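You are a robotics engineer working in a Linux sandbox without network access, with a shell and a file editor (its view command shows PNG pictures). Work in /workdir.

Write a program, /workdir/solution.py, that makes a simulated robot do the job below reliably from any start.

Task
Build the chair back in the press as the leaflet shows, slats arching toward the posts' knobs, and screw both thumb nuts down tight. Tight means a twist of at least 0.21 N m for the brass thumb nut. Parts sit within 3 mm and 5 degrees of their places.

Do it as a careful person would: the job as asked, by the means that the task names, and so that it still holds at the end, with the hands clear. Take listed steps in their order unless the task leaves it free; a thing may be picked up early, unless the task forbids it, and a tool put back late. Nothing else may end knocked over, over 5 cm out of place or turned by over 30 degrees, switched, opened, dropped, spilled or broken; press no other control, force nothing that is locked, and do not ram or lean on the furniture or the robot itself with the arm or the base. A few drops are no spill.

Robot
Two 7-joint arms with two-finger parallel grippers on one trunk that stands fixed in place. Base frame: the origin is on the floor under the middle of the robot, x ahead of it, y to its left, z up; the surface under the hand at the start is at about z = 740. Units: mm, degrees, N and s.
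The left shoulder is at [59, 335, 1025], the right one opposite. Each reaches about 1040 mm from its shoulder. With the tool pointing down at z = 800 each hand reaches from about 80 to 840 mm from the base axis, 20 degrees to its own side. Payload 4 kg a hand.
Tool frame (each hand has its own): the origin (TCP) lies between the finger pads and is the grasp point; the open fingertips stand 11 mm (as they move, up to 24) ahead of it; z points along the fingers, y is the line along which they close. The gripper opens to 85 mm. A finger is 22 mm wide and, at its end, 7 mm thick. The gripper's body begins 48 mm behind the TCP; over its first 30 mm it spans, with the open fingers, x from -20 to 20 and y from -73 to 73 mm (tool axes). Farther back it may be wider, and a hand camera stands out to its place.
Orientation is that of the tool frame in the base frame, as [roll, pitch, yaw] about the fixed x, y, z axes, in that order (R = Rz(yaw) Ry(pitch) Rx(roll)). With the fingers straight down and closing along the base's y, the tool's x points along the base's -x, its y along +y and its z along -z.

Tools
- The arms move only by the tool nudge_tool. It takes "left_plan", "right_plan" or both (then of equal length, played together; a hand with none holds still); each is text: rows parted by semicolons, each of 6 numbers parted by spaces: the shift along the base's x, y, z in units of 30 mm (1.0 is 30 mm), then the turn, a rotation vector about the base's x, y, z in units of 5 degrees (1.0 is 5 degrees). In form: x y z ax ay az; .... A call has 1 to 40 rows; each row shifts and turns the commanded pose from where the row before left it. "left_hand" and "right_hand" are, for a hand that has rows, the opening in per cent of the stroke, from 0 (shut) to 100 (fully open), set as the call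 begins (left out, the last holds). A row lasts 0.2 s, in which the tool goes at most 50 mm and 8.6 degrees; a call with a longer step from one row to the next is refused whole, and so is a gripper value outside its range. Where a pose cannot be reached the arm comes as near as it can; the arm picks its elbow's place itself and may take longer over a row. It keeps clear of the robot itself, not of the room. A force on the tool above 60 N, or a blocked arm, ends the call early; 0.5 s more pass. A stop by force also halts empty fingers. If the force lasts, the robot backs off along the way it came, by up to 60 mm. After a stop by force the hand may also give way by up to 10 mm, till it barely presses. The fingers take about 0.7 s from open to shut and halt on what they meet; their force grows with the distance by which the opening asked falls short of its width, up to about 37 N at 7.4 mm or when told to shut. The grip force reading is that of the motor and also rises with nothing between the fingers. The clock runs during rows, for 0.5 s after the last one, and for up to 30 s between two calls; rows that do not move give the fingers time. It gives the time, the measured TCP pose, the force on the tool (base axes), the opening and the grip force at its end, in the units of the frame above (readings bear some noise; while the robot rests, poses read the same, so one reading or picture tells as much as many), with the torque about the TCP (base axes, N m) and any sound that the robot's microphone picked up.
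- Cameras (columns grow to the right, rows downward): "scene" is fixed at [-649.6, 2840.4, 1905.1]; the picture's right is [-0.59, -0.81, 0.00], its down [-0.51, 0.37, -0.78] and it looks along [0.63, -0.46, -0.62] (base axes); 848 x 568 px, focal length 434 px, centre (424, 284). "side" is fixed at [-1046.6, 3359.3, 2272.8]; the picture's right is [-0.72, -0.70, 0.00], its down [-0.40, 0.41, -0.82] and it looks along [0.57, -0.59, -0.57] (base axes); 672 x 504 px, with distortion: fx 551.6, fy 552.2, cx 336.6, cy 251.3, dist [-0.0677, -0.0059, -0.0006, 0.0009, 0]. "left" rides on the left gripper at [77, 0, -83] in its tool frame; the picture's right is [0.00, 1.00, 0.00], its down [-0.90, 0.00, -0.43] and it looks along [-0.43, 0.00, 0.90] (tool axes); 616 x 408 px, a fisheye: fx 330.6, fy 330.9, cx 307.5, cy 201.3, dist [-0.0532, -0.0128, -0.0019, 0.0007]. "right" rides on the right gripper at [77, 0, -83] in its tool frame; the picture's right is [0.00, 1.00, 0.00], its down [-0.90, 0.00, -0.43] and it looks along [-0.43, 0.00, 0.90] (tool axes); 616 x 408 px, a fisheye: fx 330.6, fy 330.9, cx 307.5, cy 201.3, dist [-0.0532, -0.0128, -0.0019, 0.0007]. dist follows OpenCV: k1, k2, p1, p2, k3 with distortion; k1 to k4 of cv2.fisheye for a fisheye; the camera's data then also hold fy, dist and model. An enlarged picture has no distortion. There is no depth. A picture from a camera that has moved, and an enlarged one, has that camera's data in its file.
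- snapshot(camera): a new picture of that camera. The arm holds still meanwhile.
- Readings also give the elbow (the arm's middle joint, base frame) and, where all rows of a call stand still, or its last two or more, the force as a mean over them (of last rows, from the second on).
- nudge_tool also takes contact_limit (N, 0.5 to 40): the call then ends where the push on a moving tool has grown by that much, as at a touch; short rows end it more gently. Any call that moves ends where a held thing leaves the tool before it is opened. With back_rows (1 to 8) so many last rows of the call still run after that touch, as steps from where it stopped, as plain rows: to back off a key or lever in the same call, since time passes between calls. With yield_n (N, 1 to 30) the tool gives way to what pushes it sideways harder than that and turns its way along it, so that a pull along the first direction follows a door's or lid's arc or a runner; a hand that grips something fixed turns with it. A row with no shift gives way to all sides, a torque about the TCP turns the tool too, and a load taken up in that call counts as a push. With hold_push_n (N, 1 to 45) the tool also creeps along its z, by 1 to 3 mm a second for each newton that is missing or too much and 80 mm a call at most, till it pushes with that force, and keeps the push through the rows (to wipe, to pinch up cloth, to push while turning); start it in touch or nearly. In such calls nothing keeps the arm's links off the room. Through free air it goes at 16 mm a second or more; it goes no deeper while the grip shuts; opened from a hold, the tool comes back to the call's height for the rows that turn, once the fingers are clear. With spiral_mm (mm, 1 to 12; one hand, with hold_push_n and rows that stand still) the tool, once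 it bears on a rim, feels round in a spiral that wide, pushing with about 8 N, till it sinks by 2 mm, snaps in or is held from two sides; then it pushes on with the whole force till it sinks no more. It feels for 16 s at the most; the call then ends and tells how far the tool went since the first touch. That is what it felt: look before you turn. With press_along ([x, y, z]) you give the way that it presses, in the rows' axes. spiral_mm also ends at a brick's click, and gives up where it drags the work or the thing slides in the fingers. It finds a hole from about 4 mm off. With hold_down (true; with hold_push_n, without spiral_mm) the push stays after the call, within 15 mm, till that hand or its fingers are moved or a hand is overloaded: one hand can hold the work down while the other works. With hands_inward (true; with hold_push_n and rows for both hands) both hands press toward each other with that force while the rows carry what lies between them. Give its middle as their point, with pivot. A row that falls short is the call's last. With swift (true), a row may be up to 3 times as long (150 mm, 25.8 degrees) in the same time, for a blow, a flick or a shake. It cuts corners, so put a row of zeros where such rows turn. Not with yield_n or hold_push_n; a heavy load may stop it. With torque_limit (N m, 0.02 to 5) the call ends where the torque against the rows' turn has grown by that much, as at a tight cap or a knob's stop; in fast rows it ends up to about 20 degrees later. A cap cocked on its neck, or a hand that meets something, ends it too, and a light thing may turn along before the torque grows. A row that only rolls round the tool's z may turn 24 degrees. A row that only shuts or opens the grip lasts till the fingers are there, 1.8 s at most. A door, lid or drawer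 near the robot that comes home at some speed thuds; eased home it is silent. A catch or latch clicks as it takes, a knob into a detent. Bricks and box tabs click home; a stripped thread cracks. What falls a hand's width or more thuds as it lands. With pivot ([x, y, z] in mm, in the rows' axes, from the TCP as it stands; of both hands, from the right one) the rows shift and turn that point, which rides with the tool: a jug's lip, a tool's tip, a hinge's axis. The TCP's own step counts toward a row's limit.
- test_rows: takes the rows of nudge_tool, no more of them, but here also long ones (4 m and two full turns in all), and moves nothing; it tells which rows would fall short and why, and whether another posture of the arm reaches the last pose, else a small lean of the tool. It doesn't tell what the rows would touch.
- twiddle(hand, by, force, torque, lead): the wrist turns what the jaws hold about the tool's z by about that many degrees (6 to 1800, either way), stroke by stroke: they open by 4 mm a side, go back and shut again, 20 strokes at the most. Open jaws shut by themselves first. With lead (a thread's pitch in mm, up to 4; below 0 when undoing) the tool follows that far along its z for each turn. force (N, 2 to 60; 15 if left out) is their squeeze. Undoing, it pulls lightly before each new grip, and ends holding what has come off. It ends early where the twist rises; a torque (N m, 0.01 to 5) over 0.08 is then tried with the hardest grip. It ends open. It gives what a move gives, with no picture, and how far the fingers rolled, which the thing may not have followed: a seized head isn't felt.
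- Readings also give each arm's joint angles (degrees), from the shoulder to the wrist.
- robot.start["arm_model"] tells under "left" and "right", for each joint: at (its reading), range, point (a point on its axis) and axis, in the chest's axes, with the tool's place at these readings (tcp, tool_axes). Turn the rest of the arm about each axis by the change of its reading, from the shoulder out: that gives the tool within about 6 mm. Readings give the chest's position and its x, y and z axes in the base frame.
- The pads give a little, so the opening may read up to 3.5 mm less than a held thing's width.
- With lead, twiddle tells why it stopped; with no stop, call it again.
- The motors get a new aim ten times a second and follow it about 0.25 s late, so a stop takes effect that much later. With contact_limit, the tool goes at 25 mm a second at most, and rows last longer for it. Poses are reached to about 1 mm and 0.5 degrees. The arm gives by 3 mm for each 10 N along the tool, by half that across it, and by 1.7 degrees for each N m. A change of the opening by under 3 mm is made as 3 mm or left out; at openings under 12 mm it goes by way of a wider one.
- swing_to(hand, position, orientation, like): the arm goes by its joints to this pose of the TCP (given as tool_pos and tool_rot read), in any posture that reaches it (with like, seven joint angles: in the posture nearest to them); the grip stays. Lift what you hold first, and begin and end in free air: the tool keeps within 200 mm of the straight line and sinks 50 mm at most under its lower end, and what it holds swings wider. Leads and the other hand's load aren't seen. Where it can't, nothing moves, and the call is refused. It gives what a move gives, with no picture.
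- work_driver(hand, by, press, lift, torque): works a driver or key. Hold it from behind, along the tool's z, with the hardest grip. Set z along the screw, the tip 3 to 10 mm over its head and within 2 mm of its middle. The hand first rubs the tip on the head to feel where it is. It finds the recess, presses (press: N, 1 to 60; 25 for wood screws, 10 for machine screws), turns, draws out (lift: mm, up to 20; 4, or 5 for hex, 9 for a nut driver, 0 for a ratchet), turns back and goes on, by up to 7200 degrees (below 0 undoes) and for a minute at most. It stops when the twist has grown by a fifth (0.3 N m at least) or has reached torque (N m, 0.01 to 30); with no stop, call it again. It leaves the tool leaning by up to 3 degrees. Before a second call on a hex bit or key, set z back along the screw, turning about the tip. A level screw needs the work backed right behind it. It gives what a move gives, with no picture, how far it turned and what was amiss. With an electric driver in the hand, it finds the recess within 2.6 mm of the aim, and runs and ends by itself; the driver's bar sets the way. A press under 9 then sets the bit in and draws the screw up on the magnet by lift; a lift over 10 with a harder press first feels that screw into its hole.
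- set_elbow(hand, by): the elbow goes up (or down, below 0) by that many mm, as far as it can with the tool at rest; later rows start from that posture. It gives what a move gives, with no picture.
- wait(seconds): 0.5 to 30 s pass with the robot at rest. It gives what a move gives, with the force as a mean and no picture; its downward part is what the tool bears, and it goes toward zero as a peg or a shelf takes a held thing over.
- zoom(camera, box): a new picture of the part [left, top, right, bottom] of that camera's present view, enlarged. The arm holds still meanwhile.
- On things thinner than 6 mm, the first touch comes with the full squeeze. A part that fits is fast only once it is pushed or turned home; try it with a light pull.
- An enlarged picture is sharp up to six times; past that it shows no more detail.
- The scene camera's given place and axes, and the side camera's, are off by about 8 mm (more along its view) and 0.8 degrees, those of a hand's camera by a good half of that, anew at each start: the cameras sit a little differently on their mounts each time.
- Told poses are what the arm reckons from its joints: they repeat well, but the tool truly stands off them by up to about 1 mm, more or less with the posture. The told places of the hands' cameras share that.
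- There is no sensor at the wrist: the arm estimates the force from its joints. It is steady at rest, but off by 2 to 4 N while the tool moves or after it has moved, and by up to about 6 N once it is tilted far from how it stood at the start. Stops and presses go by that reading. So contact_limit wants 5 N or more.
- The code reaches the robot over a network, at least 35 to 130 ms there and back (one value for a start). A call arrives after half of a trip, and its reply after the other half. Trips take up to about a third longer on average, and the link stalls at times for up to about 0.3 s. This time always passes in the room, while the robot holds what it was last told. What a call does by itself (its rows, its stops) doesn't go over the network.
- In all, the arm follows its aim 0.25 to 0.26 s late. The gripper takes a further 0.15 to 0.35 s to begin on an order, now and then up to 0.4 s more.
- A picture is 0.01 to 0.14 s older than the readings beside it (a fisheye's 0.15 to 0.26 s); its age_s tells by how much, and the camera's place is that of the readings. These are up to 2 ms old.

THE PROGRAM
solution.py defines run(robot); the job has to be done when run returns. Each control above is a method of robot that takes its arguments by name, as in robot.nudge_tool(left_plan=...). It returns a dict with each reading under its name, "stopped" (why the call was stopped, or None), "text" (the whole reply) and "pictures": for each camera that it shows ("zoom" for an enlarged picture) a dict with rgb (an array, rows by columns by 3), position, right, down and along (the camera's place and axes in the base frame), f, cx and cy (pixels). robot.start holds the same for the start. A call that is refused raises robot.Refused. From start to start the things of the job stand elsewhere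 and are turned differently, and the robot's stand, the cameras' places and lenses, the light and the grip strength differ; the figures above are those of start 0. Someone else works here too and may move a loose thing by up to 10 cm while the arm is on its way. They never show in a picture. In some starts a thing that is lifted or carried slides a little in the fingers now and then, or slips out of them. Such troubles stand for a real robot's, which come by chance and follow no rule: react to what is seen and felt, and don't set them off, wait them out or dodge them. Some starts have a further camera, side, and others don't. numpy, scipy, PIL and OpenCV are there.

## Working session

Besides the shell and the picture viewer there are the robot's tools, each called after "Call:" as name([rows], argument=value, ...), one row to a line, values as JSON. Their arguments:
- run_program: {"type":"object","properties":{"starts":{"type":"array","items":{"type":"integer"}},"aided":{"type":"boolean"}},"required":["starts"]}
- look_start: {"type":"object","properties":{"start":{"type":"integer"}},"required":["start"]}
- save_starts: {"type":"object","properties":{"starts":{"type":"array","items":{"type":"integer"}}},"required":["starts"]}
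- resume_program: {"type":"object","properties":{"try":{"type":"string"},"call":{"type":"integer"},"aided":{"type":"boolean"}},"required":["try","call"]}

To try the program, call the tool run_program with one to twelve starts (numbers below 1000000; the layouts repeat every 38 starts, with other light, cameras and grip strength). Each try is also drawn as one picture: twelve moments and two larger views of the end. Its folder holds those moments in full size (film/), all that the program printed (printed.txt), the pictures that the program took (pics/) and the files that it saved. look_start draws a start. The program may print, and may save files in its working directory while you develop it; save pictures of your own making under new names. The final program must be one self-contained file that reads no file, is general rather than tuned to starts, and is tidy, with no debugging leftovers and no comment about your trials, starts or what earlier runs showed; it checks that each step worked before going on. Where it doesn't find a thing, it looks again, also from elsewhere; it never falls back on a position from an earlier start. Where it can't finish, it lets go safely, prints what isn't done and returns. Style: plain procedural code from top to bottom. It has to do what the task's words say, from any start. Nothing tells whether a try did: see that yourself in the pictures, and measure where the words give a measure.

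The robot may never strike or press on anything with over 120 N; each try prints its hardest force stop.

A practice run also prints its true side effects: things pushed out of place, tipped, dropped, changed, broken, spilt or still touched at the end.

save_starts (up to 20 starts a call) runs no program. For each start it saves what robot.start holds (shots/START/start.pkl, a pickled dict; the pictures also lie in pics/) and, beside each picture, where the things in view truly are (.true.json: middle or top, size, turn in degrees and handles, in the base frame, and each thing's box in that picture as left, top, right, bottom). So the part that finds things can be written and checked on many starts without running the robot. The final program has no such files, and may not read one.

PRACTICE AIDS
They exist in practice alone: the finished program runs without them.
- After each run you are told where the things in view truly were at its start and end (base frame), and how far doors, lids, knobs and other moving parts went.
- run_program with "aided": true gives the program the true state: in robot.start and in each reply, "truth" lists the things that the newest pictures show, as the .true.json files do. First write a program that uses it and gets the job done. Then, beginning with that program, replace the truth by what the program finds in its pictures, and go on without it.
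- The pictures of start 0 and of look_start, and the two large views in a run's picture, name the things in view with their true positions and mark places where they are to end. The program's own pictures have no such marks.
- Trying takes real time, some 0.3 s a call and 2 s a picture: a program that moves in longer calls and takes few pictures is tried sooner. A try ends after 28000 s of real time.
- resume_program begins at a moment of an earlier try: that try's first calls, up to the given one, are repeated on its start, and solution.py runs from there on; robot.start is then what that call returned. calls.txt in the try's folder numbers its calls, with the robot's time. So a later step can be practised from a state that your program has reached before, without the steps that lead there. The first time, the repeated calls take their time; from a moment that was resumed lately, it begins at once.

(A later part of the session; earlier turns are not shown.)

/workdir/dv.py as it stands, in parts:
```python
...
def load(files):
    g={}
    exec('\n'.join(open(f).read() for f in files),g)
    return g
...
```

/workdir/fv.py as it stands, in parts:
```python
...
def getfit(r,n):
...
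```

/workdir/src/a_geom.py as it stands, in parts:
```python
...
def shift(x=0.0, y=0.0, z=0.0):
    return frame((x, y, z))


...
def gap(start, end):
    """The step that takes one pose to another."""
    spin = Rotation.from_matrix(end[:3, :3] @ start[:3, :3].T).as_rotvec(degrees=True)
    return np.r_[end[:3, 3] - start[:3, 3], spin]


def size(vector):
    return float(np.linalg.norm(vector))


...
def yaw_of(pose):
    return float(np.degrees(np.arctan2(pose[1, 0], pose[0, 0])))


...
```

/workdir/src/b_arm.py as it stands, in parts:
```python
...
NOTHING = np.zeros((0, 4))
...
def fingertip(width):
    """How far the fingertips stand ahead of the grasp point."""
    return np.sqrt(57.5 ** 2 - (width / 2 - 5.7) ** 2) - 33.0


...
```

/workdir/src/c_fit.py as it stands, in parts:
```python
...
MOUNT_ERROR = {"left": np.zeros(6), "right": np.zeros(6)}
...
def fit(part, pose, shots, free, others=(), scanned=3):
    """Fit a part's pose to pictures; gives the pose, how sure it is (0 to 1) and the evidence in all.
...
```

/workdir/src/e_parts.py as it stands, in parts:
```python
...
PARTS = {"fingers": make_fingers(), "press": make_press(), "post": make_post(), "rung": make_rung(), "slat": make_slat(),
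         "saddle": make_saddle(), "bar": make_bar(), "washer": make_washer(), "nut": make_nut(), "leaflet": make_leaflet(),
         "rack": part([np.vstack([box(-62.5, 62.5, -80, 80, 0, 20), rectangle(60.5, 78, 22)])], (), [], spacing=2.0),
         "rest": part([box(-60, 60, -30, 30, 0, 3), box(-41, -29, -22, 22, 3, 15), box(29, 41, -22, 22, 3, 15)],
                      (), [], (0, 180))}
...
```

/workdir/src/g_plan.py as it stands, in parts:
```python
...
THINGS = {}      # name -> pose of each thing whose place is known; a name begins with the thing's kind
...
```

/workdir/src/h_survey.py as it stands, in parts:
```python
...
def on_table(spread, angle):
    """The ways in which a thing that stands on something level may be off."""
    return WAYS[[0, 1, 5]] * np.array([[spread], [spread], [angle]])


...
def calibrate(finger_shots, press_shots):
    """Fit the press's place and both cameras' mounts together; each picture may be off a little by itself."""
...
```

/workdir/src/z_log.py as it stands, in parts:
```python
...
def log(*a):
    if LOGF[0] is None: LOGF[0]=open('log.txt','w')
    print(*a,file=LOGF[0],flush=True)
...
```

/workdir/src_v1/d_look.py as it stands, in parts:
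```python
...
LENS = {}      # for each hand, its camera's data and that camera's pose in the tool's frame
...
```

Call:
run_program(starts=[66,65])

```text
start 66: the program ran to its end; ended at 49 s after 80 calls; force stops 0; side effects: none; picture: runs/037_start66/film.png
truly, at the start (base frame, mm): ash chair post middle [452.0, -19.0, 754.0], turned -85.0 degrees; ash chair post middle [535.0, 27.0, 754.0], turned -91.0 degrees; short oak rung middle [499.0, 391.0, 818.0], turned -75.0 degrees; short oak rung middle [552.0, 405.0, 818.0], turned -75.0 degrees; short oak rung middle [605.0, 419.0, 818.0], turned -75.0 degrees; arched cherry slat middle [517.0, 322.0, 818.0], turned -75.0 degrees; arched cherry slat middle [570.0, 336.0, 818.0], turned -75.0 degrees; arched cherry slat middle [623.0, 350.0, 818.0], turned -75.0 degrees; walnut saddle block middle [435.0, -313.0, 752.0], turned -179.0 degrees; walnut saddle block middle [516.0, -403.0, 752.0], turned -83.0 degrees; press bar middle [590.0, 14.0, 750.0], turned -90.0 degrees; steel washer middle [719.0, -299.0, 756.0], turned -96.0 degrees; steel washer middle [712.0, -369.0, 756.0], turned -96.0 degrees; brass thumb nut middle [531.0, -326.0, 747.0], turned -64.0 degrees; brass thumb nut middle [644.0, -232.0, 747.0], turned 107.0 degrees; parts block middle [560.0, 374.0, 751.0], turned -75.0 degrees
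truly, at the end (base frame, mm): ash chair post middle [452.0, -19.0, 754.0], turned -85.0 degrees; ash chair post middle [535.0, 27.0, 754.0], turned -91.0 degrees; short oak rung middle [499.0, 391.0, 818.0], turned -75.0 degrees; short oak rung middle [552.0, 405.0, 818.0], turned -75.0 degrees; short oak rung middle [605.0, 419.0, 818.0], turned -75.0 degrees; arched cherry slat middle [517.0, 322.0, 818.0], turned -75.0 degrees; arched cherry slat middle [570.0, 336.0, 818.0], turned -75.0 degrees; arched cherry slat middle [623.0, 350.0, 818.0], turned -75.0 degrees; walnut saddle block middle [435.0, -313.0, 752.0], turned -179.0 degrees; walnut saddle block middle [516.0, -403.0, 752.0], turned -83.0 degrees; press bar middle [590.0, 14.0, 750.0], turned -90.0 degrees; steel washer middle [719.0, -299.0, 756.0], turned -96.0 degrees; steel washer middle [712.0, -369.0, 756.0], turned -96.0 degrees; brass thumb nut middle [531.0, -326.0, 747.0], turned -64.0 degrees; brass thumb nut middle [644.0, -232.0, 747.0], turned 107.0 degrees; parts block middle [560.0, 374.0, 751.0], turned -75.0 degrees
right [-1.18 -1.2   4.82] 
  w85 mid+0.18 half-0.03 dz-0.1/-0.2 s0.8
  w75 mid+0.17 half-0.03 dz-0.2/-0.2 s0.8
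  w60 mid+0.19 half+0.06 dz-0.2/-0.3 s0.7
  w45 mid+0.18 half-0.07 dz-0.1/-0.2 s0.7
  w30 mid+0.17 half+0.03 dz-0.2/-0.2 s0.6
  w15 mid+0.16 half-0.09 dz-0.2/-0.2 s0.5
  w0 mid+0.10 half-1.00 dz-0.2/-0.2 s0.6
  w30 mid+0.17 half-0.09 dz-0.2/-0.2 s0.6
  w60 mid+0.19 half-0.07 dz-0.1/-0.2 s0.7
  w85 mid+0.18 half+0.04 dz-0.2/-0.3 s0.8
left [-3.17  1.75 -4.41] 
  w85 mid+0.25 half-0.03 dz+0.0/-0.5 s0.8
  w75 mid+0.23 half-0.04 dz-0.0/-0.5 s0.7
  w60 mid+0.19 half-0.16 dz-0.1/-0.4 s0.7
  w45 mid+0.12 half-0.04 dz-0.2/-0.3 s0.6
  w30 mid+0.12 half-0.14 dz-0.2/-0.3 s0.7
  w15 mid+0.08 half-0.05 dz-0.3/-0.3 s0.6
  w0 mid+0.13 half-0.97 dz-0.3/-0.3 s0.7
  w30 mid+0.11 half-0.11 dz-0.2/-0.3 s0.7
  w60 mid+0.18 half-0.14 dz-0.1/-0.4 s0.7
  w85 mid+0.26 half-0.00 dz-0.0/-0.5 s0.8

start 65: the program ran to its end; ended at 50 s after 80 calls; force stops 0; side effects: none; picture: runs/037_start65/film.png
truly, at the start (base frame, mm): ash chair post middle [455.0, 35.0, 754.0], turned -98.0 degrees; ash chair post middle [552.0, -75.0, 754.0], turned -92.0 degrees; short oak rung middle [550.0, 364.0, 818.0], turned -66.0 degrees; short oak rung middle [600.0, 387.0, 818.0], turned -66.0 degrees; short oak rung middle [650.0, 409.0, 818.0], turned -66.0 degrees; arched cherry slat middle [579.0, 298.0, 818.0], turned -66.0 degrees; arched cherry slat middle [629.0, 321.0, 818.0], turned -66.0 degrees; arched cherry slat middle [680.0, 343.0, 818.0], turned -66.0 degrees; walnut saddle block middle [489.0, -269.0, 752.0], turned 6.0 degrees; walnut saddle block middle [576.0, -326.0, 752.0], turned -127.0 degrees; press bar middle [611.0, -24.0, 750.0], turned -91.0 degrees; steel washer middle [740.0, -360.0, 756.0], turned -81.0 degrees; steel washer middle [751.0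, -429.0, 756.0], turned -81.0 degrees; brass thumb nut middle [589.0, -416.0, 747.0], turned 161.0 degrees; brass thumb nut middle [524.0, -399.0, 747.0], turned -178.0 degrees
truly, at the end (base frame, mm): ash chair post middle [455.0, 35.0, 754.0], turned -98.0 degrees; ash chair post middle [552.0, -75.0, 754.0], turned -92.0 degrees; short oak rung middle [550.0, 364.0, 818.0], turned -66.0 degrees; short oak rung middle [600.0, 387.0, 818.0], turned -66.0 degrees; short oak rung middle [650.0, 409.0, 818.0], turned -66.0 degrees; arched cherry slat middle [579.0, 298.0, 818.0], turned -66.0 degrees; arched cherry slat middle [629.0, 321.0, 818.0], turned -66.0 degrees; arched cherry slat middle [680.0, 343.0, 818.0], turned -66.0 degrees; walnut saddle block middle [489.0, -269.0, 752.0], turned 6.0 degrees; walnut saddle block middle [576.0, -326.0, 752.0], turned -127.0 degrees; press bar middle [611.0, -24.0, 750.0], turned -91.0 degrees; steel washer middle [740.0, -360.0, 756.0], turned -81.0 degrees; steel washer middle [751.0, -429.0, 756.0], turned -81.0 degrees; brass thumb nut middle [589.0, -416.0, 747.0], turned 161.0 degrees; brass thumb nut middle [524.0, -399.0, 747.0], turned -178.0 degrees
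right [ 1.84 -1.72 -2.45] 
  w85 mid+0.07 half+0.02 dz-0.5/+0.5 s0.8
  w75 mid+0.15 half+0.17 dz-0.4/+0.4 s0.7
  w60 mid+0.28 half+0.12 dz-0.2/+0.3 s0.7
  w45 mid+0.34 half+0.04 dz+0.1/+0.2 s0.6
  w30 mid+0.38 half+0.13 dz+0.1/+0.1 s0.6
  w15 mid+0.42 half-0.02 dz-0.1/+0.1 s0.7
  w0 mid+0.51 half-0.87 dz-0.1/-0.1 s0.7
  w30 mid+0.38 half+0.01 dz+0.1/+0.1 s0.7
  w60 mid+0.27 half+0.00 dz-0.1/+0.4 s0.7
  w85 mid+0.06 half+0.18 dz-0.6/+0.4 s0.8
left [-7.51  0.1   2.54] 
  w85 mid+0.28 half-0.05 dz+0.2/-0.4 s0.8
  w75 mid+0.26 half+0.03 dz+0.1/-0.5 s0.8
  w60 mid+0.18 half-0.09 dz+0.0/-0.3 s0.7
  w45 mid+0.12 half-0.06 dz-0.1/-0.3 s0.7
  w30 mid+0.08 half-0.16 dz-0.2/-0.2 s0.7
  w15 mid+0.06 half-0.03 dz-0.4/-0.2 s0.7
  w0 mid-0.04 half-0.97 dz-0.2/-0.2 s0.7
  w30 mid+0.08 half-0.08 dz-0.2/-0.2 s0.7
  w60 mid+0.17 half-0.17 dz+0.1/-0.3 s0.7
  w85 mid+0.29 half+0.02 dz+0.1/-0.5 s0.8
```

```bash
cd /workdir && cat > t10.py <<'EOF'
from fv import *
import re,sys
FI=PARTS['fingers']
WID={'rung':10.5,'slat':6,'saddle':28,'nut':31,'washer':24,'post':28,'bar':30}
for s in sys.argv[1:]:
    seen=set(); out=[]; lastw={}
    st=pickle.load(open(sorted(glob.glob(f'runs/036_start{s}/state*.pkl'))[0],'rb'))
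    for l in open(f'runs/036_start{s}/log.txt'):
        m=re.match(r'   #\d+ \d+s \w+ ([lr]) .* w ([\d.]+) ',l)
        if m: lastw[m[1]]=float(m[2])
        m=re.match(r'  fit(\d+) (measure_hold|still_there) (\w+ ?\d?) ([lr]+) sure',l)
        if m and (m[2],m[3]) not in seen and m[3].startswith(('rung','sad','nut','wash')):
            seen.add((m[2],m[3])); F=getfit(f'36:{s}',m[1])
            sh=dict(F['shots'][0],arms=NOTHING); W=lastw[sh['hand'][0]]
            T=sh['tool']; ax=T[:3,:3].T; res=[]
            for side in (1,-1):
                keep=FI['points'][:,1]*side>0
                part={k:(v[keep] if k in('points','along','one','two','sharp') else v) for k,v in FI.items()}
                pose=T@shift(y=side*(W-85.3)/2,z=fingertip(W)-fingertip(85.3))
                r=fit(part,pose,[sh],np.c_[ax[[1,2,0]],np.zeros((3,3))]*np.array([[3],[1.5],[0.5]]))
                res.append(((ax@(r[0]-pose)[:3,3])[1],r[1]))
            dm=gap(T@st['LENS'][sh['hand']]['mount'],sh['told'])[:3]
            out.append('%s %s %s w%.0f fingers %+.1f %+.1f (%.1f %.1f) told-off %s'%(m[2][:5],m[3],sh['hand'][0],W,res[0][0],res[1][0],res[0][1],res[1][1],(ax@dm).round(1)))
    print(s,'\n   '.join(out))
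EOF
python3 t10.py 66 65
```

```text
66 still rung 2 l w27 fingers +1.8 +1.8 (0.7 0.6) told-off [-0.2  1.4  0.3]
   measu rung 2 l w10 fingers +0.9 +2.2 (0.7 0.7) told-off [0.4 1.2 0.5]
   still rung 1 l w26 fingers +1.8 +2.0 (0.6 0.6) told-off [-0.5  1.5  0.2]
   measu rung 1 l w11 fingers +1.2 +2.9 (0.7 0.7) told-off [0.1 1.8 0.2]
   still rung 0 l w26 fingers +2.0 +2.0 (0.6 0.5) told-off [-0.2  1.7  0.3]
   measu rung 0 l w10 fingers +1.0 +2.4 (0.7 0.7) told-off [0.1 1.4 0.3]
   still saddle 0 l w44 fingers +1.1 +1.1 (0.0 0.5) told-off [0.7 0.9 0.4]
   measu saddle 0 l w28 fingers +1.5 +3.1 (0.6 0.6) told-off [-0.7  1.9  0. ]
   still saddle 1 r w67 fingers +0.0 +0.0 (0.0 0.0) told-off [-0.8  0.  -0. ]
   measu saddle 1 r w50 fingers -0.7 +0.6 (0.6 0.7) told-off [-0.5 -0.1 -0.2]
   still washer 0 r w40 fingers -0.1 +0.2 (0.7 0.7) told-off [-1.2 -0.2 -0.6]
   measu washer 0 r w23 fingers -0.8 +1.0 (0.5 0.4) told-off [-0.9 -0.2 -0.6]
   still washer 1 r w40 fingers -0.1 +0.1 (0.7 0.6) told-off [-0.4 -0.2  0.2]
   measu washer 1 r w23 fingers -1.0 +0.3 (0.6 0.7) told-off [-0.2 -0.5  0.1]
   still nut 0 l w47 fingers +0.0 +0.0 (0.0 0.0) told-off [0.3 1.  0.4]
   measu nut 0 l w31 fingers +1.3 +2.2 (0.7 0.6) told-off [-0.4  1.4  0.2]
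   still nut 1 r w48 fingers +0.0 +0.0 (0.0 0.0) told-off [-0.6  0.   0.1]
   measu nut 1 r w31 fingers -0.5 +0.5 (0.6 0.6) told-off [-0.7 -0.3  0. ]
65 still rung 2 l w27 fingers -1.9 -1.9 (0.7 0.6) told-off [ 0.1 -1.8  0.1]
   measu rung 2 l w10 fingers -2.1 -0.9 (0.6 0.4) told-off [-1.  -1.3 -0.6]
   still rung 1 l w26 fingers -2.0 -1.9 (0.7 0.6) told-off [-0.  -1.9  0.1]
   measu rung 1 l w10 fingers -2.5 -1.2 (0.7 0.6) told-off [-0.2 -1.8 -0.1]
   still rung 0 l w26 fingers -1.8 -1.6 (0.5 0.6) told-off [ 0.5 -2.   0. ]
   measu rung 0 l w11 fingers -2.8 -1.2 (0.7 0.5) told-off [-0.3 -2.  -0.1]
   still saddle 0 l w44 fingers +0.0 -0.9 (0.0 0.4) told-off [-1.2 -1.  -0.2]
   measu saddle 0 l w28 fingers -2.6 -1.2 (0.6 0.6) told-off [-0.6 -1.9 -0.2]
   still saddle 1 r w44 fingers +0.1 +0.0 (0.5 0.0) told-off [-0.3  0.1  0.1]
   measu saddle 1 r w28 fingers -0.2 +1.1 (0.6 0.7) told-off [-0.1  0.3  0.3]
```

```bash
cd /workdir && cat > t11.py <<'EOF'
from fv import *
import re,sys
KINDS={'ash chair post':'post','short oak rung':'rung','arched cherry slat':'slat','walnut saddle block':'saddle','press bar':'bar','steel washer':'washer','brass thumb nut':'nut'}
allr={0:[],1:[]}
for s in sys.argv[1:]:
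    st=pickle.load(open(sorted(glob.glob(f'runs/036_start{s}/state*.pkl'))[0],'rb')); LENS.update(st['LENS'])
    lines=open(f'runs/036_start{s}/log.txt').read().split('\n')
    cal=[getfit(f'36:{s}',re.match(r'  fit(\d+)',l)[1]) for l in lines if re.match(r'  fit\d+ calibrate',l)]
    fing=getfit(f'36:{s}',2)['shots']+getfit(f'36:{s}',4)['shots']
    rot=[]
    for mode in (0,1):
        fix=(lambda sh: dict(sh,told=sh['tool']@LENS[sh['hand']]['mount'])) if mode else (lambda sh: sh)
        MOUNT_ERROR.update({k:v.copy() for k,v in cal[0]['mount'].items()}); THINGS['press']=cal[0]['pose']
        for _ in range(2): calibrate([fix(x) for x in fing],[fix(c['shots'][0]) for c in cal])
        M={k:v.copy() for k,v in MOUNT_ERROR.items()}; res=[]
        for l in lines:
            m=re.match(r'  fit(\d+) (still_there|recognise) (rung|saddle|nut|washer) ?\d? ([lr]+) sure 0.[6-9]',l)
            if m:
                F=getfit(f'36:{s}',m[1]); MOUNT_ERROR.update(M)
                if mode==0: rot+=[gap(x['tool']@LENS[x['hand']]['mount'],x['told']) for x in F['shots']]
                r=fit(F['part'],F['result'][0],[fix(x) for x in F['shots']],on_table(3,3),F['others'])
                tr=[t['centre'] for x in F['shots'] for t in x['truth'] if KINDS.get(t['name'])==m[3]]
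                if tr:
                    c=min(tr,key=lambda c:size(c-r[0][:3,3]))
                    if size(c-r[0][:3,3])<8: res.append((r[0][:3,3]-c)[:2])
        res=np.array(res); allr[mode]+=list(res)
        p=THINGS['press']
        print(s,mode,'press %.1f %.1f %.2f'%(p[0,3],p[1,3],yaw_of(p)),M['right'][3:],M['left'][3:],'n',len(res),'rms',np.sqrt((res**2).mean(0)))
    print('   told-off rms',np.sqrt((np.array(rot)**2).mean(0)))
for m in (0,1): print(m,np.sqrt((np.array(allr[m])**2).mean(0)))
EOF
python3 t11.py 60 61 62 63 64 65 66 67 68 69 70 71
```

```text
60 0 press 602.2 9.3 -0.07 [-0.17  0.56 -0.41] [ 0.03 -0.18  0.19] n 14 rms [0.99 0.99]
60 1 press 602.6 9.7 -0.14 [-0.16  0.55 -0.37] [-0.02 -0.24  0.23] n 14 rms [0.64 0.87]
   told-off rms [0.93 0.95 0.31 0.11 0.09 0.05]
61 0 press 752.8 -90.9 0.04 [ 0.04 -0.07  0.36] [-0.85  0.1  -0.23] n 12 rms [1.65 1.03]
61 1 press 752.7 -90.6 0.05 [ 0.05 -0.18  0.38] [-0.8   0.12 -0.26] n 12 rms [0.97 0.65]
   told-off rms [0.58 0.73 0.19 0.03 0.08 0.04]
62 0 press 602.5 9.5 -0.10 [-0.04 -0.08 -0.12] [ 0.25  0.25 -0.32] n 10 rms [0.52 0.8 ]
62 1 press 602.5 9.7 -0.10 [-0.06 -0.04 -0.13] [ 0.36  0.23 -0.29] n 10 rms [0.62 0.72]
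   told-off rms [0.61 0.49 0.31 0.05 0.06 0.05]
63 0 press 702.4 9.4 0.04 [-0.34  0.37  0.03] [-0.18 -0.5   0.03] n 13 rms [0.59 0.8 ]
63 1 press 702.7 9.8 0.03 [-0.3   0.31  0.08] [-0.2  -0.48  0.07] n 13 rms [0.58 0.47]
   told-off rms [0.49 0.7  0.24 0.07 0.08 0.03]
64 0 press 702.6 9.5 -0.11 [-0.14  0.08  0.47] [-0.08 -0.29 -0.6 ] n 11 rms [0.78 0.83]
64 1 press 702.7 9.3 -0.12 [-0.08  0.09  0.46] [-0.09 -0.35 -0.61] n 11 rms [0.57 0.6 ]
   told-off rms [0.75 1.   0.2  0.06 0.04 0.04]
65 0 press 703.9 -40.9 -0.09 [-0.45 -0.04 -0.8 ] [0.31 0.04 0.59] n 9 rms [1.1  0.67]
65 1 press 703.6 -40.9 -0.12 [-0.42 -0.08 -0.81] [ 0.29 -0.07  0.59] n 9 rms [0.77 0.73]
   told-off rms [0.33 1.19 0.23 0.06 0.06 0.03]
66 0 press 702.4 10.1 -0.07 [ 0.01 -0.19  0.04] [-0.15 -0.33  0.46] n 11 rms [1.04 0.99]
66 1 press 702.7 10.1 -0.11 [ 0.   -0.19  0.02] [-0.1  -0.3   0.47] n 11 rms [0.57 0.86]
   told-off rms [0.57 0.9  0.35 0.14 0.07 0.04]
67 0 press 603.0 -40.5 0.02 [-0.11 -0.41  0.03] [-0.18  0.08  0.47] n 14 rms [1.26 0.55]
67 1 press 602.4 -40.1 -0.08 [ 0.03 -0.45  0.12] [-0.22  0.01  0.62] n 14 rms [0.66 0.66]
   told-off rms [1.06 0.38 0.35 0.07 0.07 0.04]
68 0 press 652.9 -40.2 -0.09 [ 0.05 -0.57 -0.11] [-0.1  -0.35 -0.02] n 13 rms [0.98 0.49]
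68 1 press 653.2 -40.1 -0.02 [ 0.06 -0.58 -0.22] [-0.11 -0.33 -0.03] n 13 rms [0.39 0.8 ]
   told-off rms [0.83 0.82 0.26 0.05 0.07 0.06]
69 0 press 603.2 9.1 -0.12 [-0.37  0.5  -0.07] [-0.1  -0.29  0.21] n 11 rms [0.97 0.7 ]
69 1 press 603.0 9.4 -0.07 [-0.28  0.41 -0.09] [-0.13 -0.32  0.12] n 11 rms [0.74 0.39]
   told-off rms [0.91 0.52 0.46 0.1  0.1  0.07]
70 0 press 652.1 -40.8 -0.10 [ 0.03 -0.1   0.43] [-0.52 -0.07  0.12] n 11 rms [0.9  1.62]
70 1 press 652.6 -40.6 -0.05 [-0.1  -0.13  0.42] [-0.53 -0.01  0.09] n 11 rms [0.67 0.76]
   told-off rms [0.53 1.13 0.17 0.04 0.04 0.04]
71 0 press 703.0 -90.8 -0.14 [ 0.27 -0.18 -0.07] [-0.33 -0.08  0.58] n 10 rms [0.93 1.56]
71 1 press 703.1 -90.5 0.03 [ 0.3  -0.15 -0.17] [-0.37 -0.05  0.38] n 10 rms [0.76 1.05]
   told-off rms [0.49 1.2  0.34 0.06 0.04 0.04]
0 [1.02 0.97]
1 [0.67 0.73]
```

```bash
cd /workdir && grep -nE '===|!!|hunt|examine [(n]|choose_grasp|plan_|heard|audit' runs/036_start65/log.txt | sed -n '/=== 10/,$p' | cut -c1-210 | head -90
```

```text
634:=== 10 built, at call 389 clock 519 real 820 missing []
677: audit  [29.7s]
679: choose_grasp bar left cost 4.2 w30/46/46 pick (612.4 -11.8 765.6 y-90.9 t50.0) place (704.6 -28.3 971.6 y-90.4 t50.0) [3.6s]
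723:  !! put raised Trouble('the bar slipped out of the fingers')
724:  !! build raised Trouble('the bar slipped out of the fingers')
728:=== 10 built, at call 440 clock 587 real 935 missing ['bar']
768: examine none [9.6s]
789: examine none [8.9s]
828: examine none [13.8s]
848: examine none [12.0s]
855: examine none [5.4s]
859: examine none [3.2s]
875: examine none [7.2s]
894: examine none [9.5s]
901: examine none [5.3s]
908: examine none [5.9s]
915: examine none [6.3s]
944: examine none [6.8s]
1003: examine none [20.9s]
1034: examine none [24.0s]
1046: examine none [10.1s]
1065: examine none [14.2s]
1095: examine none [7.2s]
1102: examine none [5.6s]
1109: examine none [5.5s]
1113: examine none [3.9s]
1130: examine none [7.0s]
1168: examine none [13.0s]
1188: examine none [9.2s]
1208: examine none [8.4s]
1215: examine none [5.5s]
1222: examine none [5.8s]
1250: examine none [6.4s]
1257: examine none [4.2s]
1264: examine none [5.2s]
1271: examine none [4.5s]
1308: examine none [5.7s]
1331: examine none [9.8s]
1342: examine none [7.9s]
1375: examine none [24.1s]
1407: examine none [6.8s]
1414: examine none [4.1s]
1421: examine none [5.0s]
1453: examine none [7.7s]
1460: examine none [5.3s]
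1467: examine none [5.4s]
1474: examine none [4.7s]
1475:  !! hunt raised Trouble('did not find a bar')
1476:  !! search raised Trouble('did not find a bar')
1477:  !! build raised Trouble('did not find a bar')
1478:=== 10 built, at call 953 clock 1108 real 1727 missing ['bar']
1514: examine none [6.5s]
1535: examine none [6.6s]
1542: examine none [4.7s]
1549: examine none [5.0s]
1569: examine none [10.3s]
1576: examine none [7.1s]
1598: examine none [6.9s]
1640: examine none [5.8s]
1647: examine none [4.1s]
1669: examine none [7.0s]
1684: examine none [17.8s]
1691: examine none [5.9s]
1732: examine none [9.0s]
1743: examine none [7.4s]
1750: examine none [5.1s]
1757: examine none [4.7s]
1789: examine none [5.5s]
1826: examine none [6.6s]
1852: examine none [13.3s]
1860: examine none [7.4s]
1867: examine none [4.1s]
1871: examine none [2.6s]
1890: examine none [6.5s]
1907: examine none [5.8s]
1926: examine none [4.6s]
1973: examine none [5.8s]
1980: examine none [5.4s]
2014: examine none [8.4s]
2052: examine none [27.3s]
2087: examine none [23.5s]
2107: examine none [5.7s]
2119: examine none [7.1s]
2123: examine none [2.4s]
2143:  !! hunt raised Trouble('did not find a bar')
2144:  !! search raised Trouble('did not find a bar')
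2145:  !! build raised Trouble('did not find a bar')
2146:=== 10 built, at call 1423 clock 1599 real 2322 missing ['bar']
2165: examine none [5.9s]
2172: examine none [4.6s]
```

```bash
cd /workdir && grep -nE '===|!!|hunt|examine [(n]|choose_grasp|plan_|heard|audit' runs/036_start71/log.txt | sed -n '/at call 487/,$p' | cut -c1-210 | head -50; ls runs/036_start65/film
```

```text
811:=== 10 built, at call 487 clock 670 real 1043 missing ['bar']
837: examine none [9.2s]
844: examine none [5.5s]
851: examine none [6.1s]
872: examine none [9.6s]
879: examine none [5.9s]
886: examine none [5.8s]
906: examine none [7.5s]
913: examine none [6.0s]
937: examine none [9.2s]
968: examine none [17.8s]
979: examine none [8.4s]
1000: examine (729.9 -99.8 750.0 y-90.1 t0.0) [10.8s]
1001: hunt (729.9 -99.8 750.0 y-90.1 t0.0) [227.4s]
1043:  !! audit raised Trouble('a saddle is not in its place')
1044:  !! build raised Trouble('a saddle is not in its place')
1045:=== 9 built, at call 646 clock 820 real 1296 missing ['saddle 0']
1114: examine none [7.3s]
1128: examine none [8.8s]
1142: examine none [7.9s]
1178: examine (725.1 86.9 752.0 y-1.2 t0.0) [5.7s]
1179: hunt (725.1 86.9 752.0 y-1.2 t0.0) [82.9s]
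1182: choose_grasp saddle 0 none [0.1s]
1183: choose_grasp saddle 0 none [0.1s]
1184: choose_grasp saddle 0 none [0.4s]
1185: choose_grasp saddle 0 none [0.1s]
1186: choose_grasp saddle 0 none [0.5s]
1187: choose_grasp saddle 0 none [0.1s]
1188: choose_grasp saddle 0 none [0.6s]
1189: choose_grasp saddle 0 none [0.1s]
1190: choose_grasp saddle 0 none [0.5s]
1191: choose_grasp saddle 0 none [0.1s]
1192: choose_grasp saddle 0 none [0.3s]
1193: choose_grasp saddle 0 none [0.0s]
1194: choose_grasp saddle 0 none [0.5s]
1195: choose_grasp saddle 0 none [0.1s]
1196: choose_grasp saddle 0 none [0.4s]
1197: choose_grasp saddle 0 none [0.1s]
1198: choose_grasp saddle 0 none [0.4s]
1199: choose_grasp saddle 0 none [0.0s]
1200: choose_grasp saddle 0 none [0.3s]
1201: choose_grasp saddle 0 none [0.1s]
1202: choose_grasp saddle 0 none [0.3s]
1203: choose_grasp saddle 0 none [0.0s]
1204: choose_grasp saddle 0 none [0.3s]
1205: choose_grasp saddle 0 none [0.0s]
1206: choose_grasp saddle 0 none [0.3s]
1207: choose_grasp saddle 0 none [0.0s]
1208: choose_grasp saddle 0 none [0.3s]
1209: plan_stopover none [5.5s]
00_0s.png
01_50s.png
02_111s.png
03_173s.png
04_270s.png
05_430s.png
06_596s.png
07_780s.png
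08_963s.png
09_1195s.png
10_1472s.png
11_1798s.png
```

```bash
cd /workdir && sed -n '679,745p' runs/036_start65/log.txt | cut -c1-235; ls runs/036_start65/pics | grep -E '^4[3-5][0-9]_.*png'
```

```text
 choose_grasp bar left cost 4.2 w30/46/46 pick (612.4 -11.8 765.6 y-90.9 t50.0) place (704.6 -28.3 971.6 y-90.4 t50.0) [3.6s]
 route left 1 [0.0s]
   #406 537s swing l [613.7, 42.1, 811.0] [180.0, -49.7, -90.8] F [-0.1, -2.0, 0.5] T [0.41, 0.11, -0.22] w 85.3 J [-16, 66, -41, 80, -20, 39, 103]  
   #407 538s nudge l [613.4, 41.9, 811.2] [-180.0, -49.7, -90.9] F [-0.3, -1.9, 0.6] T [0.4, 0.08, -0.21] w 85.3 J [-15, 66, -41, 80, -20, 39, 103]  
 go left [5.8s]
 route right 1 [0.0s]
   #408 540s swing r [580.6, -356.1, 989.5] [-178.5, 8.7, -52.6] F [-0.9, 0.3, 2.2] T [-0.1, -0.15, 0.07] w 43.9 J [-1, 35, 10, 68, -12, 82, -39]  
   #409 542s nudge r [580.1, -357.0, 989.2] [-178.5, 8.7, -52.6] F [-1.1, 0.2, 2.3] T [-0.1, -0.17, 0.04] w 43.9 J [-1, 34, 10, 69, -12, 82, -39]  
   #410 544s nudge r [580.1, -357.1, 989.4] [-178.5, 8.7, -52.6] F [-1.1, 0.2, 2.4] T [-0.1, -0.19, 0.04] w 85.3 J [-1, 34, 10, 69, -12, 82, -39] {'right_hand': 100.0} 
 look_at right True cost 0.0 [5.4s]
   #411 545s nudge l [613.3, 42.2, 810.7] [179.8, -50.0, -90.8] F [1.2, -2.0, 0.4] T [0.18, 0.19, -0.44] w 46.0 J [-16, 66, -41, 80, -20, 39, 103] {'left_hand': 54.12} 
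  fit179 still_there bar r sure 0.78 ev 91 moved [-0.7 -0.2  0.   0.   0.   0.1] -> (611.4 -24.7 750.0 y89.1 t0.0) true bar d[ 0.4 -0.7  0. ] y-91.0 t0 [0.1s]
  fit180 still_there bar ll sure 0.50 ev 87 moved [ 1.6 -0.   0.   0.   0.   0.5] -> (613.1 -24.7 750.0 y89.7 t0.0) true bar d[ 2.1 -0.7  0. ] y-91.0 t0 [0.1s]
   #415 546s nudge l [613.3, 22.8, 794.4] [179.7, -50.0, -90.2] F [0.1, -1.7, -0.3] T [0.25, 0.26, -0.25] w 46.0 J [-14, 68, -41, 80, -20, 36, 103]  
   #416 549s nudge l [613.0, -11.8, 765.7] [179.6, -50.0, -90.2] F [-0.5, -2.4, 0.7] T [0.42, 0.18, -0.18] w 46.0 J [-10, 71, -41, 78, -20, 33, 103] {'contact_limit': 10} 
   #417 551s nudge l [613.7, -12.0, 766.1] [179.7, -50.0, -90.3] F [-0.4, -1.7, 0.2] T [0.29, 0.12, -0.24] w 29.9 J [-10, 71, -41, 78, -20, 33, 103] {'left_hand': 0.0} 
   #418 552s nudge l [612.8, -11.7, 815.7] [179.6, -49.9, -90.3] F [-0.4, -1.4, -2.7] T [0.1, 0.24, -0.29] w 29.9 J [-10, 66, -41, 79, -20, 36, 99]  
 take  [24.8s]
 route right 1 [0.0s]
   #419 556s swing r [322.1, -328.8, 1270.7] [179.9, -30.1, 0.2] F [-0.4, -2.3, 0.3] T [0.25, 0.01, 0.19] w 85.3 J [1, -25, 0, 90, 0, 84, 0]  
   #420 557s nudge r [321.9, -328.6, 1271.1] [179.9, -30.1, 0.1] F [-0.8, -2.4, 0.2] T [0.3, -0.05, 0.23] w 85.3 J [1, -25, 0, 90, 0, 85, 0]  
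 route left 2 [0.6s]
   #421 559s swing l [427.4, -89.1, 928.3] [170.4, -47.4, -112.7] F [-1.5, -0.7, -3.2] T [0.04, 0.22, -0.08] w 29.9 J [1, 54, -46, 79, -13, 59, 91]  
   #422 561s swing l [673.0, -28.3, 1045.2] [-179.6, -50.1, -90.7] F [-0.6, -0.8, -2.2] T [0.2, 0.22, -0.3] w 29.9 J [-4, 54, -43, 50, -14, 65, 76]  
   #423 562s nudge l [672.8, -28.4, 1044.3] [-179.7, -50.1, -90.7] F [-0.5, -0.8, -2.3] T [0.2, 0.22, -0.31] w 29.9 J [-4, 54, -43, 50, -14, 65, 76]  
 go left [11.0s]
 route right 1 [0.0s]
   #424 566s swing r [506.7, -311.9, 1070.6] [-147.3, 1.8, -80.6] F [-1.6, -1.4, 0.1] T [0.15, -0.27, 0.26] w 85.3 J [12, -1, 15, 113, -13, 37, -69]  
   #425 567s nudge r [506.7, -312.0, 1070.9] [-147.3, 1.8, -80.6] F [-1.6, -1.4, 0.2] T [0.14, -0.27, 0.25] w 85.3 J [12, -1, 15, 113, -13, 37, -69]  
 look_at right True cost 0.2 [7.0s]
  fit181 bearings  ll sure 0.68 ev 17 moved [ 1.8  0.7 -0.1  0.   0.   0.1] -> (706.3 -40.2 945.9 y0.1 t0.0)  [0.2s]
  fit182 bearings  r sure 0.60 ev 82 moved [-1.4  0.4  0.3  0.   0.   0. ] -> (715.3 -300.6 946.3 y0.0 t0.0)  [0.1s]
  fit183 measure_hold bar llr sure 0.46 ev 38 moved [-0.2 -1.7 -1.4 -0.5  0.1  0.2] -> (672.5 -42.8 1027.4 y-90.3 t0.6) true bar d[ 0.5 -1.8 -0.6] y-90.0 t0 [0.1s]
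  fit184 measure_hold bar llr sure 0.49 ev 65 moved [ 0.6 -0.8 -3.2 -0.7 -0.1  0.4] -> (673.3 -41.9 1025.5 y-90.1 t0.8) true bar d[ 1.3 -0.9 -2.5] y-90.0 t0 [0.2s]
   #429 568s nudge l [705.5, -27.5, 1022.2] [179.9, -49.2, -90.5] F [0.7, -1.0, -2.1] T [0.13, 0.34, -0.32] w 29.9 J [0, 60, -41, 40, -12, 70, 76]  
   #430 570s nudge l [706.2, -26.9, 1023.8] [179.9, -49.2, -90.5] F [0.6, -0.8, -2.2] T [0.1, 0.26, -0.43] w 29.9 J [0, 60, -40, 39, -12, 70, 75]  
   #431 570s nudge l [706.0, -27.2, 1022.9] [179.7, -49.4, -90.7] F [-0.1, -1.3, -1.9] T [0.24, 0.2, -0.27] w 29.9 J [0, 60, -41, 39, -12, 71, 76]  
   #432 579s nudge l [705.7, -27.6, 997.6] [179.8, -49.4, -90.6] F [0.9, -3.7, 0.2] T [0.32, 0.08, -0.15] w 29.9 J [-1, 61, -41, 42, -12, 67, 78] {'contact_limit': 9} 
   #433 580s nudge l [704.7, -28.5, 988.5] [179.6, -49.8, -90.3] F [-1.6, -2.8, -1.0] T [0.22, 0.25, -0.07] w 29.9 J [-1, 62, -41, 44, -13, 66, 78] {'contact_limit': 9} STOP stopped in row 5 (left hand): the force on the tool changed b
  fit185 measure_hold bar llr sure 0.25 ev 15 moved [ 0.3 -2.9  2.3  0.1 -0.1 -0.1] -> (705.4 -44.8 971.8 y-90.3 t0.4) true bar d[ 1.4 -3.8 -0.2] y-90.0 t6 [0.1s]
  fit186 measure_hold bar llr sure 0.21 ev 63 moved [ 0.5  9.4  2.3  5.8 -0.2  0.3] -> (705.5 -32.5 971.9 y-89.9 t5.3) true bar d[ 1.5  8.5 -0.1] y-90.0 t6 [0.1s]
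 sits bar False [-1.3 -1.7 13.6 -0.5  0.2  0.1] [0.0s]
   #437 582s nudge l [704.2, -29.9, 999.3] [178.0, -49.0, -89.1] F [0.4, -7.3, -16.3] T [0.26, -0.15, -0.14] w 29.9 J [0, 62, -40, 41, -12, 69, 76]  
   #438 584s nudge l [676.8, -24.6, 1066.5] [-177.7, -49.9, -92.7] F [0.4, -1.9, -2.9] T [-0.08, 0.25, -0.23] w 0.0 J [-3, 54, -42, 47, -14, 67, 75]  STOP stopped in row 4 (left hand): the held thing left the tool; the commanded pose i
  !! put raised Trouble('the bar slipped out of the fingers')
  !! build raised Trouble('the bar slipped out of the fingers')
   #439 586s nudge l [676.9, -24.4, 1064.6] [-178.1, -49.9, -92.3] F [-0.7, -1.1, -0.8] T [0.12, 0.02, -0.13] w 46.3 J [-3, 54, -42, 47, -14, 68, 75] {'left_hand': 54.12} 
   #440 587s nudge l [676.2, 29.4, 1109.7] [-178.0, -49.9, -92.3] F [-0.1, -1.4, -0.6] T [0.1, 0.17, -0.32] w 46.3 J [-7, 51, -43, 44, -14, 76, 75]  
 free_hand  [2.2s]
=== 10 built, at call 440 clock 587 real 935 missing ['bar']
 route right 1 [0.0s]
   #441 591s swing r [321.8, -328.4, 1271.0] [179.9, -29.9, 0.2] F [-0.9, -2.3, -1.1] T [0.36, -0.22, 0.22] w 85.3 J [0, -24, 0, 89, 0, 85, 0]  
   #442 592s nudge r [322.1, -328.3, 1270.9] [179.9, -29.9, 0.2] F [-0.9, -2.4, -1.1] T [0.36, -0.2, 0.22] w 85.3 J [0, -24, 0, 89, 0, 85, 0]  
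 route left 1 [0.0s]
   #443 594s swing l [577.1, 38.7, 1112.8] [-173.1, -16.5, -91.6] F [-0.5, -1.2, 0.5] T [0.24, -0.09, -0.16] w 46.3 J [8, 32, -29, 56, 5, 80, 58]  
   #444 595s nudge l [577.3, 38.4, 1112.5] [-173.1, -16.5, -91.7] F [-0.3, -1.3, 0.3] T [0.21, -0.07, -0.1] w 46.3 J [8, 32, -29, 56, 5, 80, 58]  
   #445 596s nudge l [577.1, 38.3, 1113.4] [-173.2, -16.5, -91.7] F [-0.3, -1.5, -0.1] T [0.21, -0.11, -0.06] w 85.3 J [8, 32, -29, 55, 5, 80, 58] {'left_hand': 100.0} 
 look_at left True cost 0.3 [3.4s]
  fit187 look_for bar ll sure 0.38 ev 2 moved [-2.1  0.  -0.5 -0.   0.   0.1] -> (675.6 -38.0 1047.2 y-90.4 t1.7) true bar d[ 18.6   8.  102.2] y-79.0 t6 [0.1s]
  fit188 look_for bar ll sure 0.37 ev 2 moved [-0.8  0.  -3.2 -0.   0.1  0.1] -> (676.9 -38.0 1044.4 y-90.4 t1.7) true bar d[19.9  8.  99.4] y-79.0 t6 [0.1s]
 spot bar 0.44(690 -25 87) 0.42(730 -23 -84) 0.41(777 -10 -71) 0.41(675 -55 -89) [0.2s]
  fit189 glimpse bar l sure 0.20 ev -39 moved [-4.8 -3.5  0.   0.   0.   1. ] -> (685.4 -29.0 750.0 y88.0 t0.0)  [0.1s]
  fit190 glimpse bar ll sure 0.16 ev -49 moved [-2.4 -4.6  0.   0.   0.  -1.7] -> (727.7 -27.6 750.0 y-85.7 t0.0)  [0.1s]
  fit191 glimpse bar ll sure 0.14 ev -56 moved [-2.8 -3.8  0.   0.   0.   0.4] -> (774.8 -14.4 750.0 y-70.6 t0.0)  [0.1s]
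  fit192 glimpse bar l sure 0.09 ev -23 moved [4.5 0.1 0.  0.  0.  0.3] -> (679.6 -55.5 750.0 y-89.7 t0.0)  [0.1s]
 route left 1 [0.0s]
   #455 601s swing l [298.3, 495.7, 1220.8] [179.9, -25.2, 35.0] F [0.5, -0.7, -1.6] T [0.03, -0.03, 0.12] w 85.3 J [-33, -20, 1, 95, 0, 79, 0]  
432_zoom.png
436_zoom.png
437_zoom.png
438_zoom.png
439_zoom.png
440_zoom.png
441_zoom.png
442_zoom.png
443_zoom.png
444_zoom.png
445_zoom.png
448_zoom.png
456_zoom.png
457_zoom.png
458_zoom.png
```

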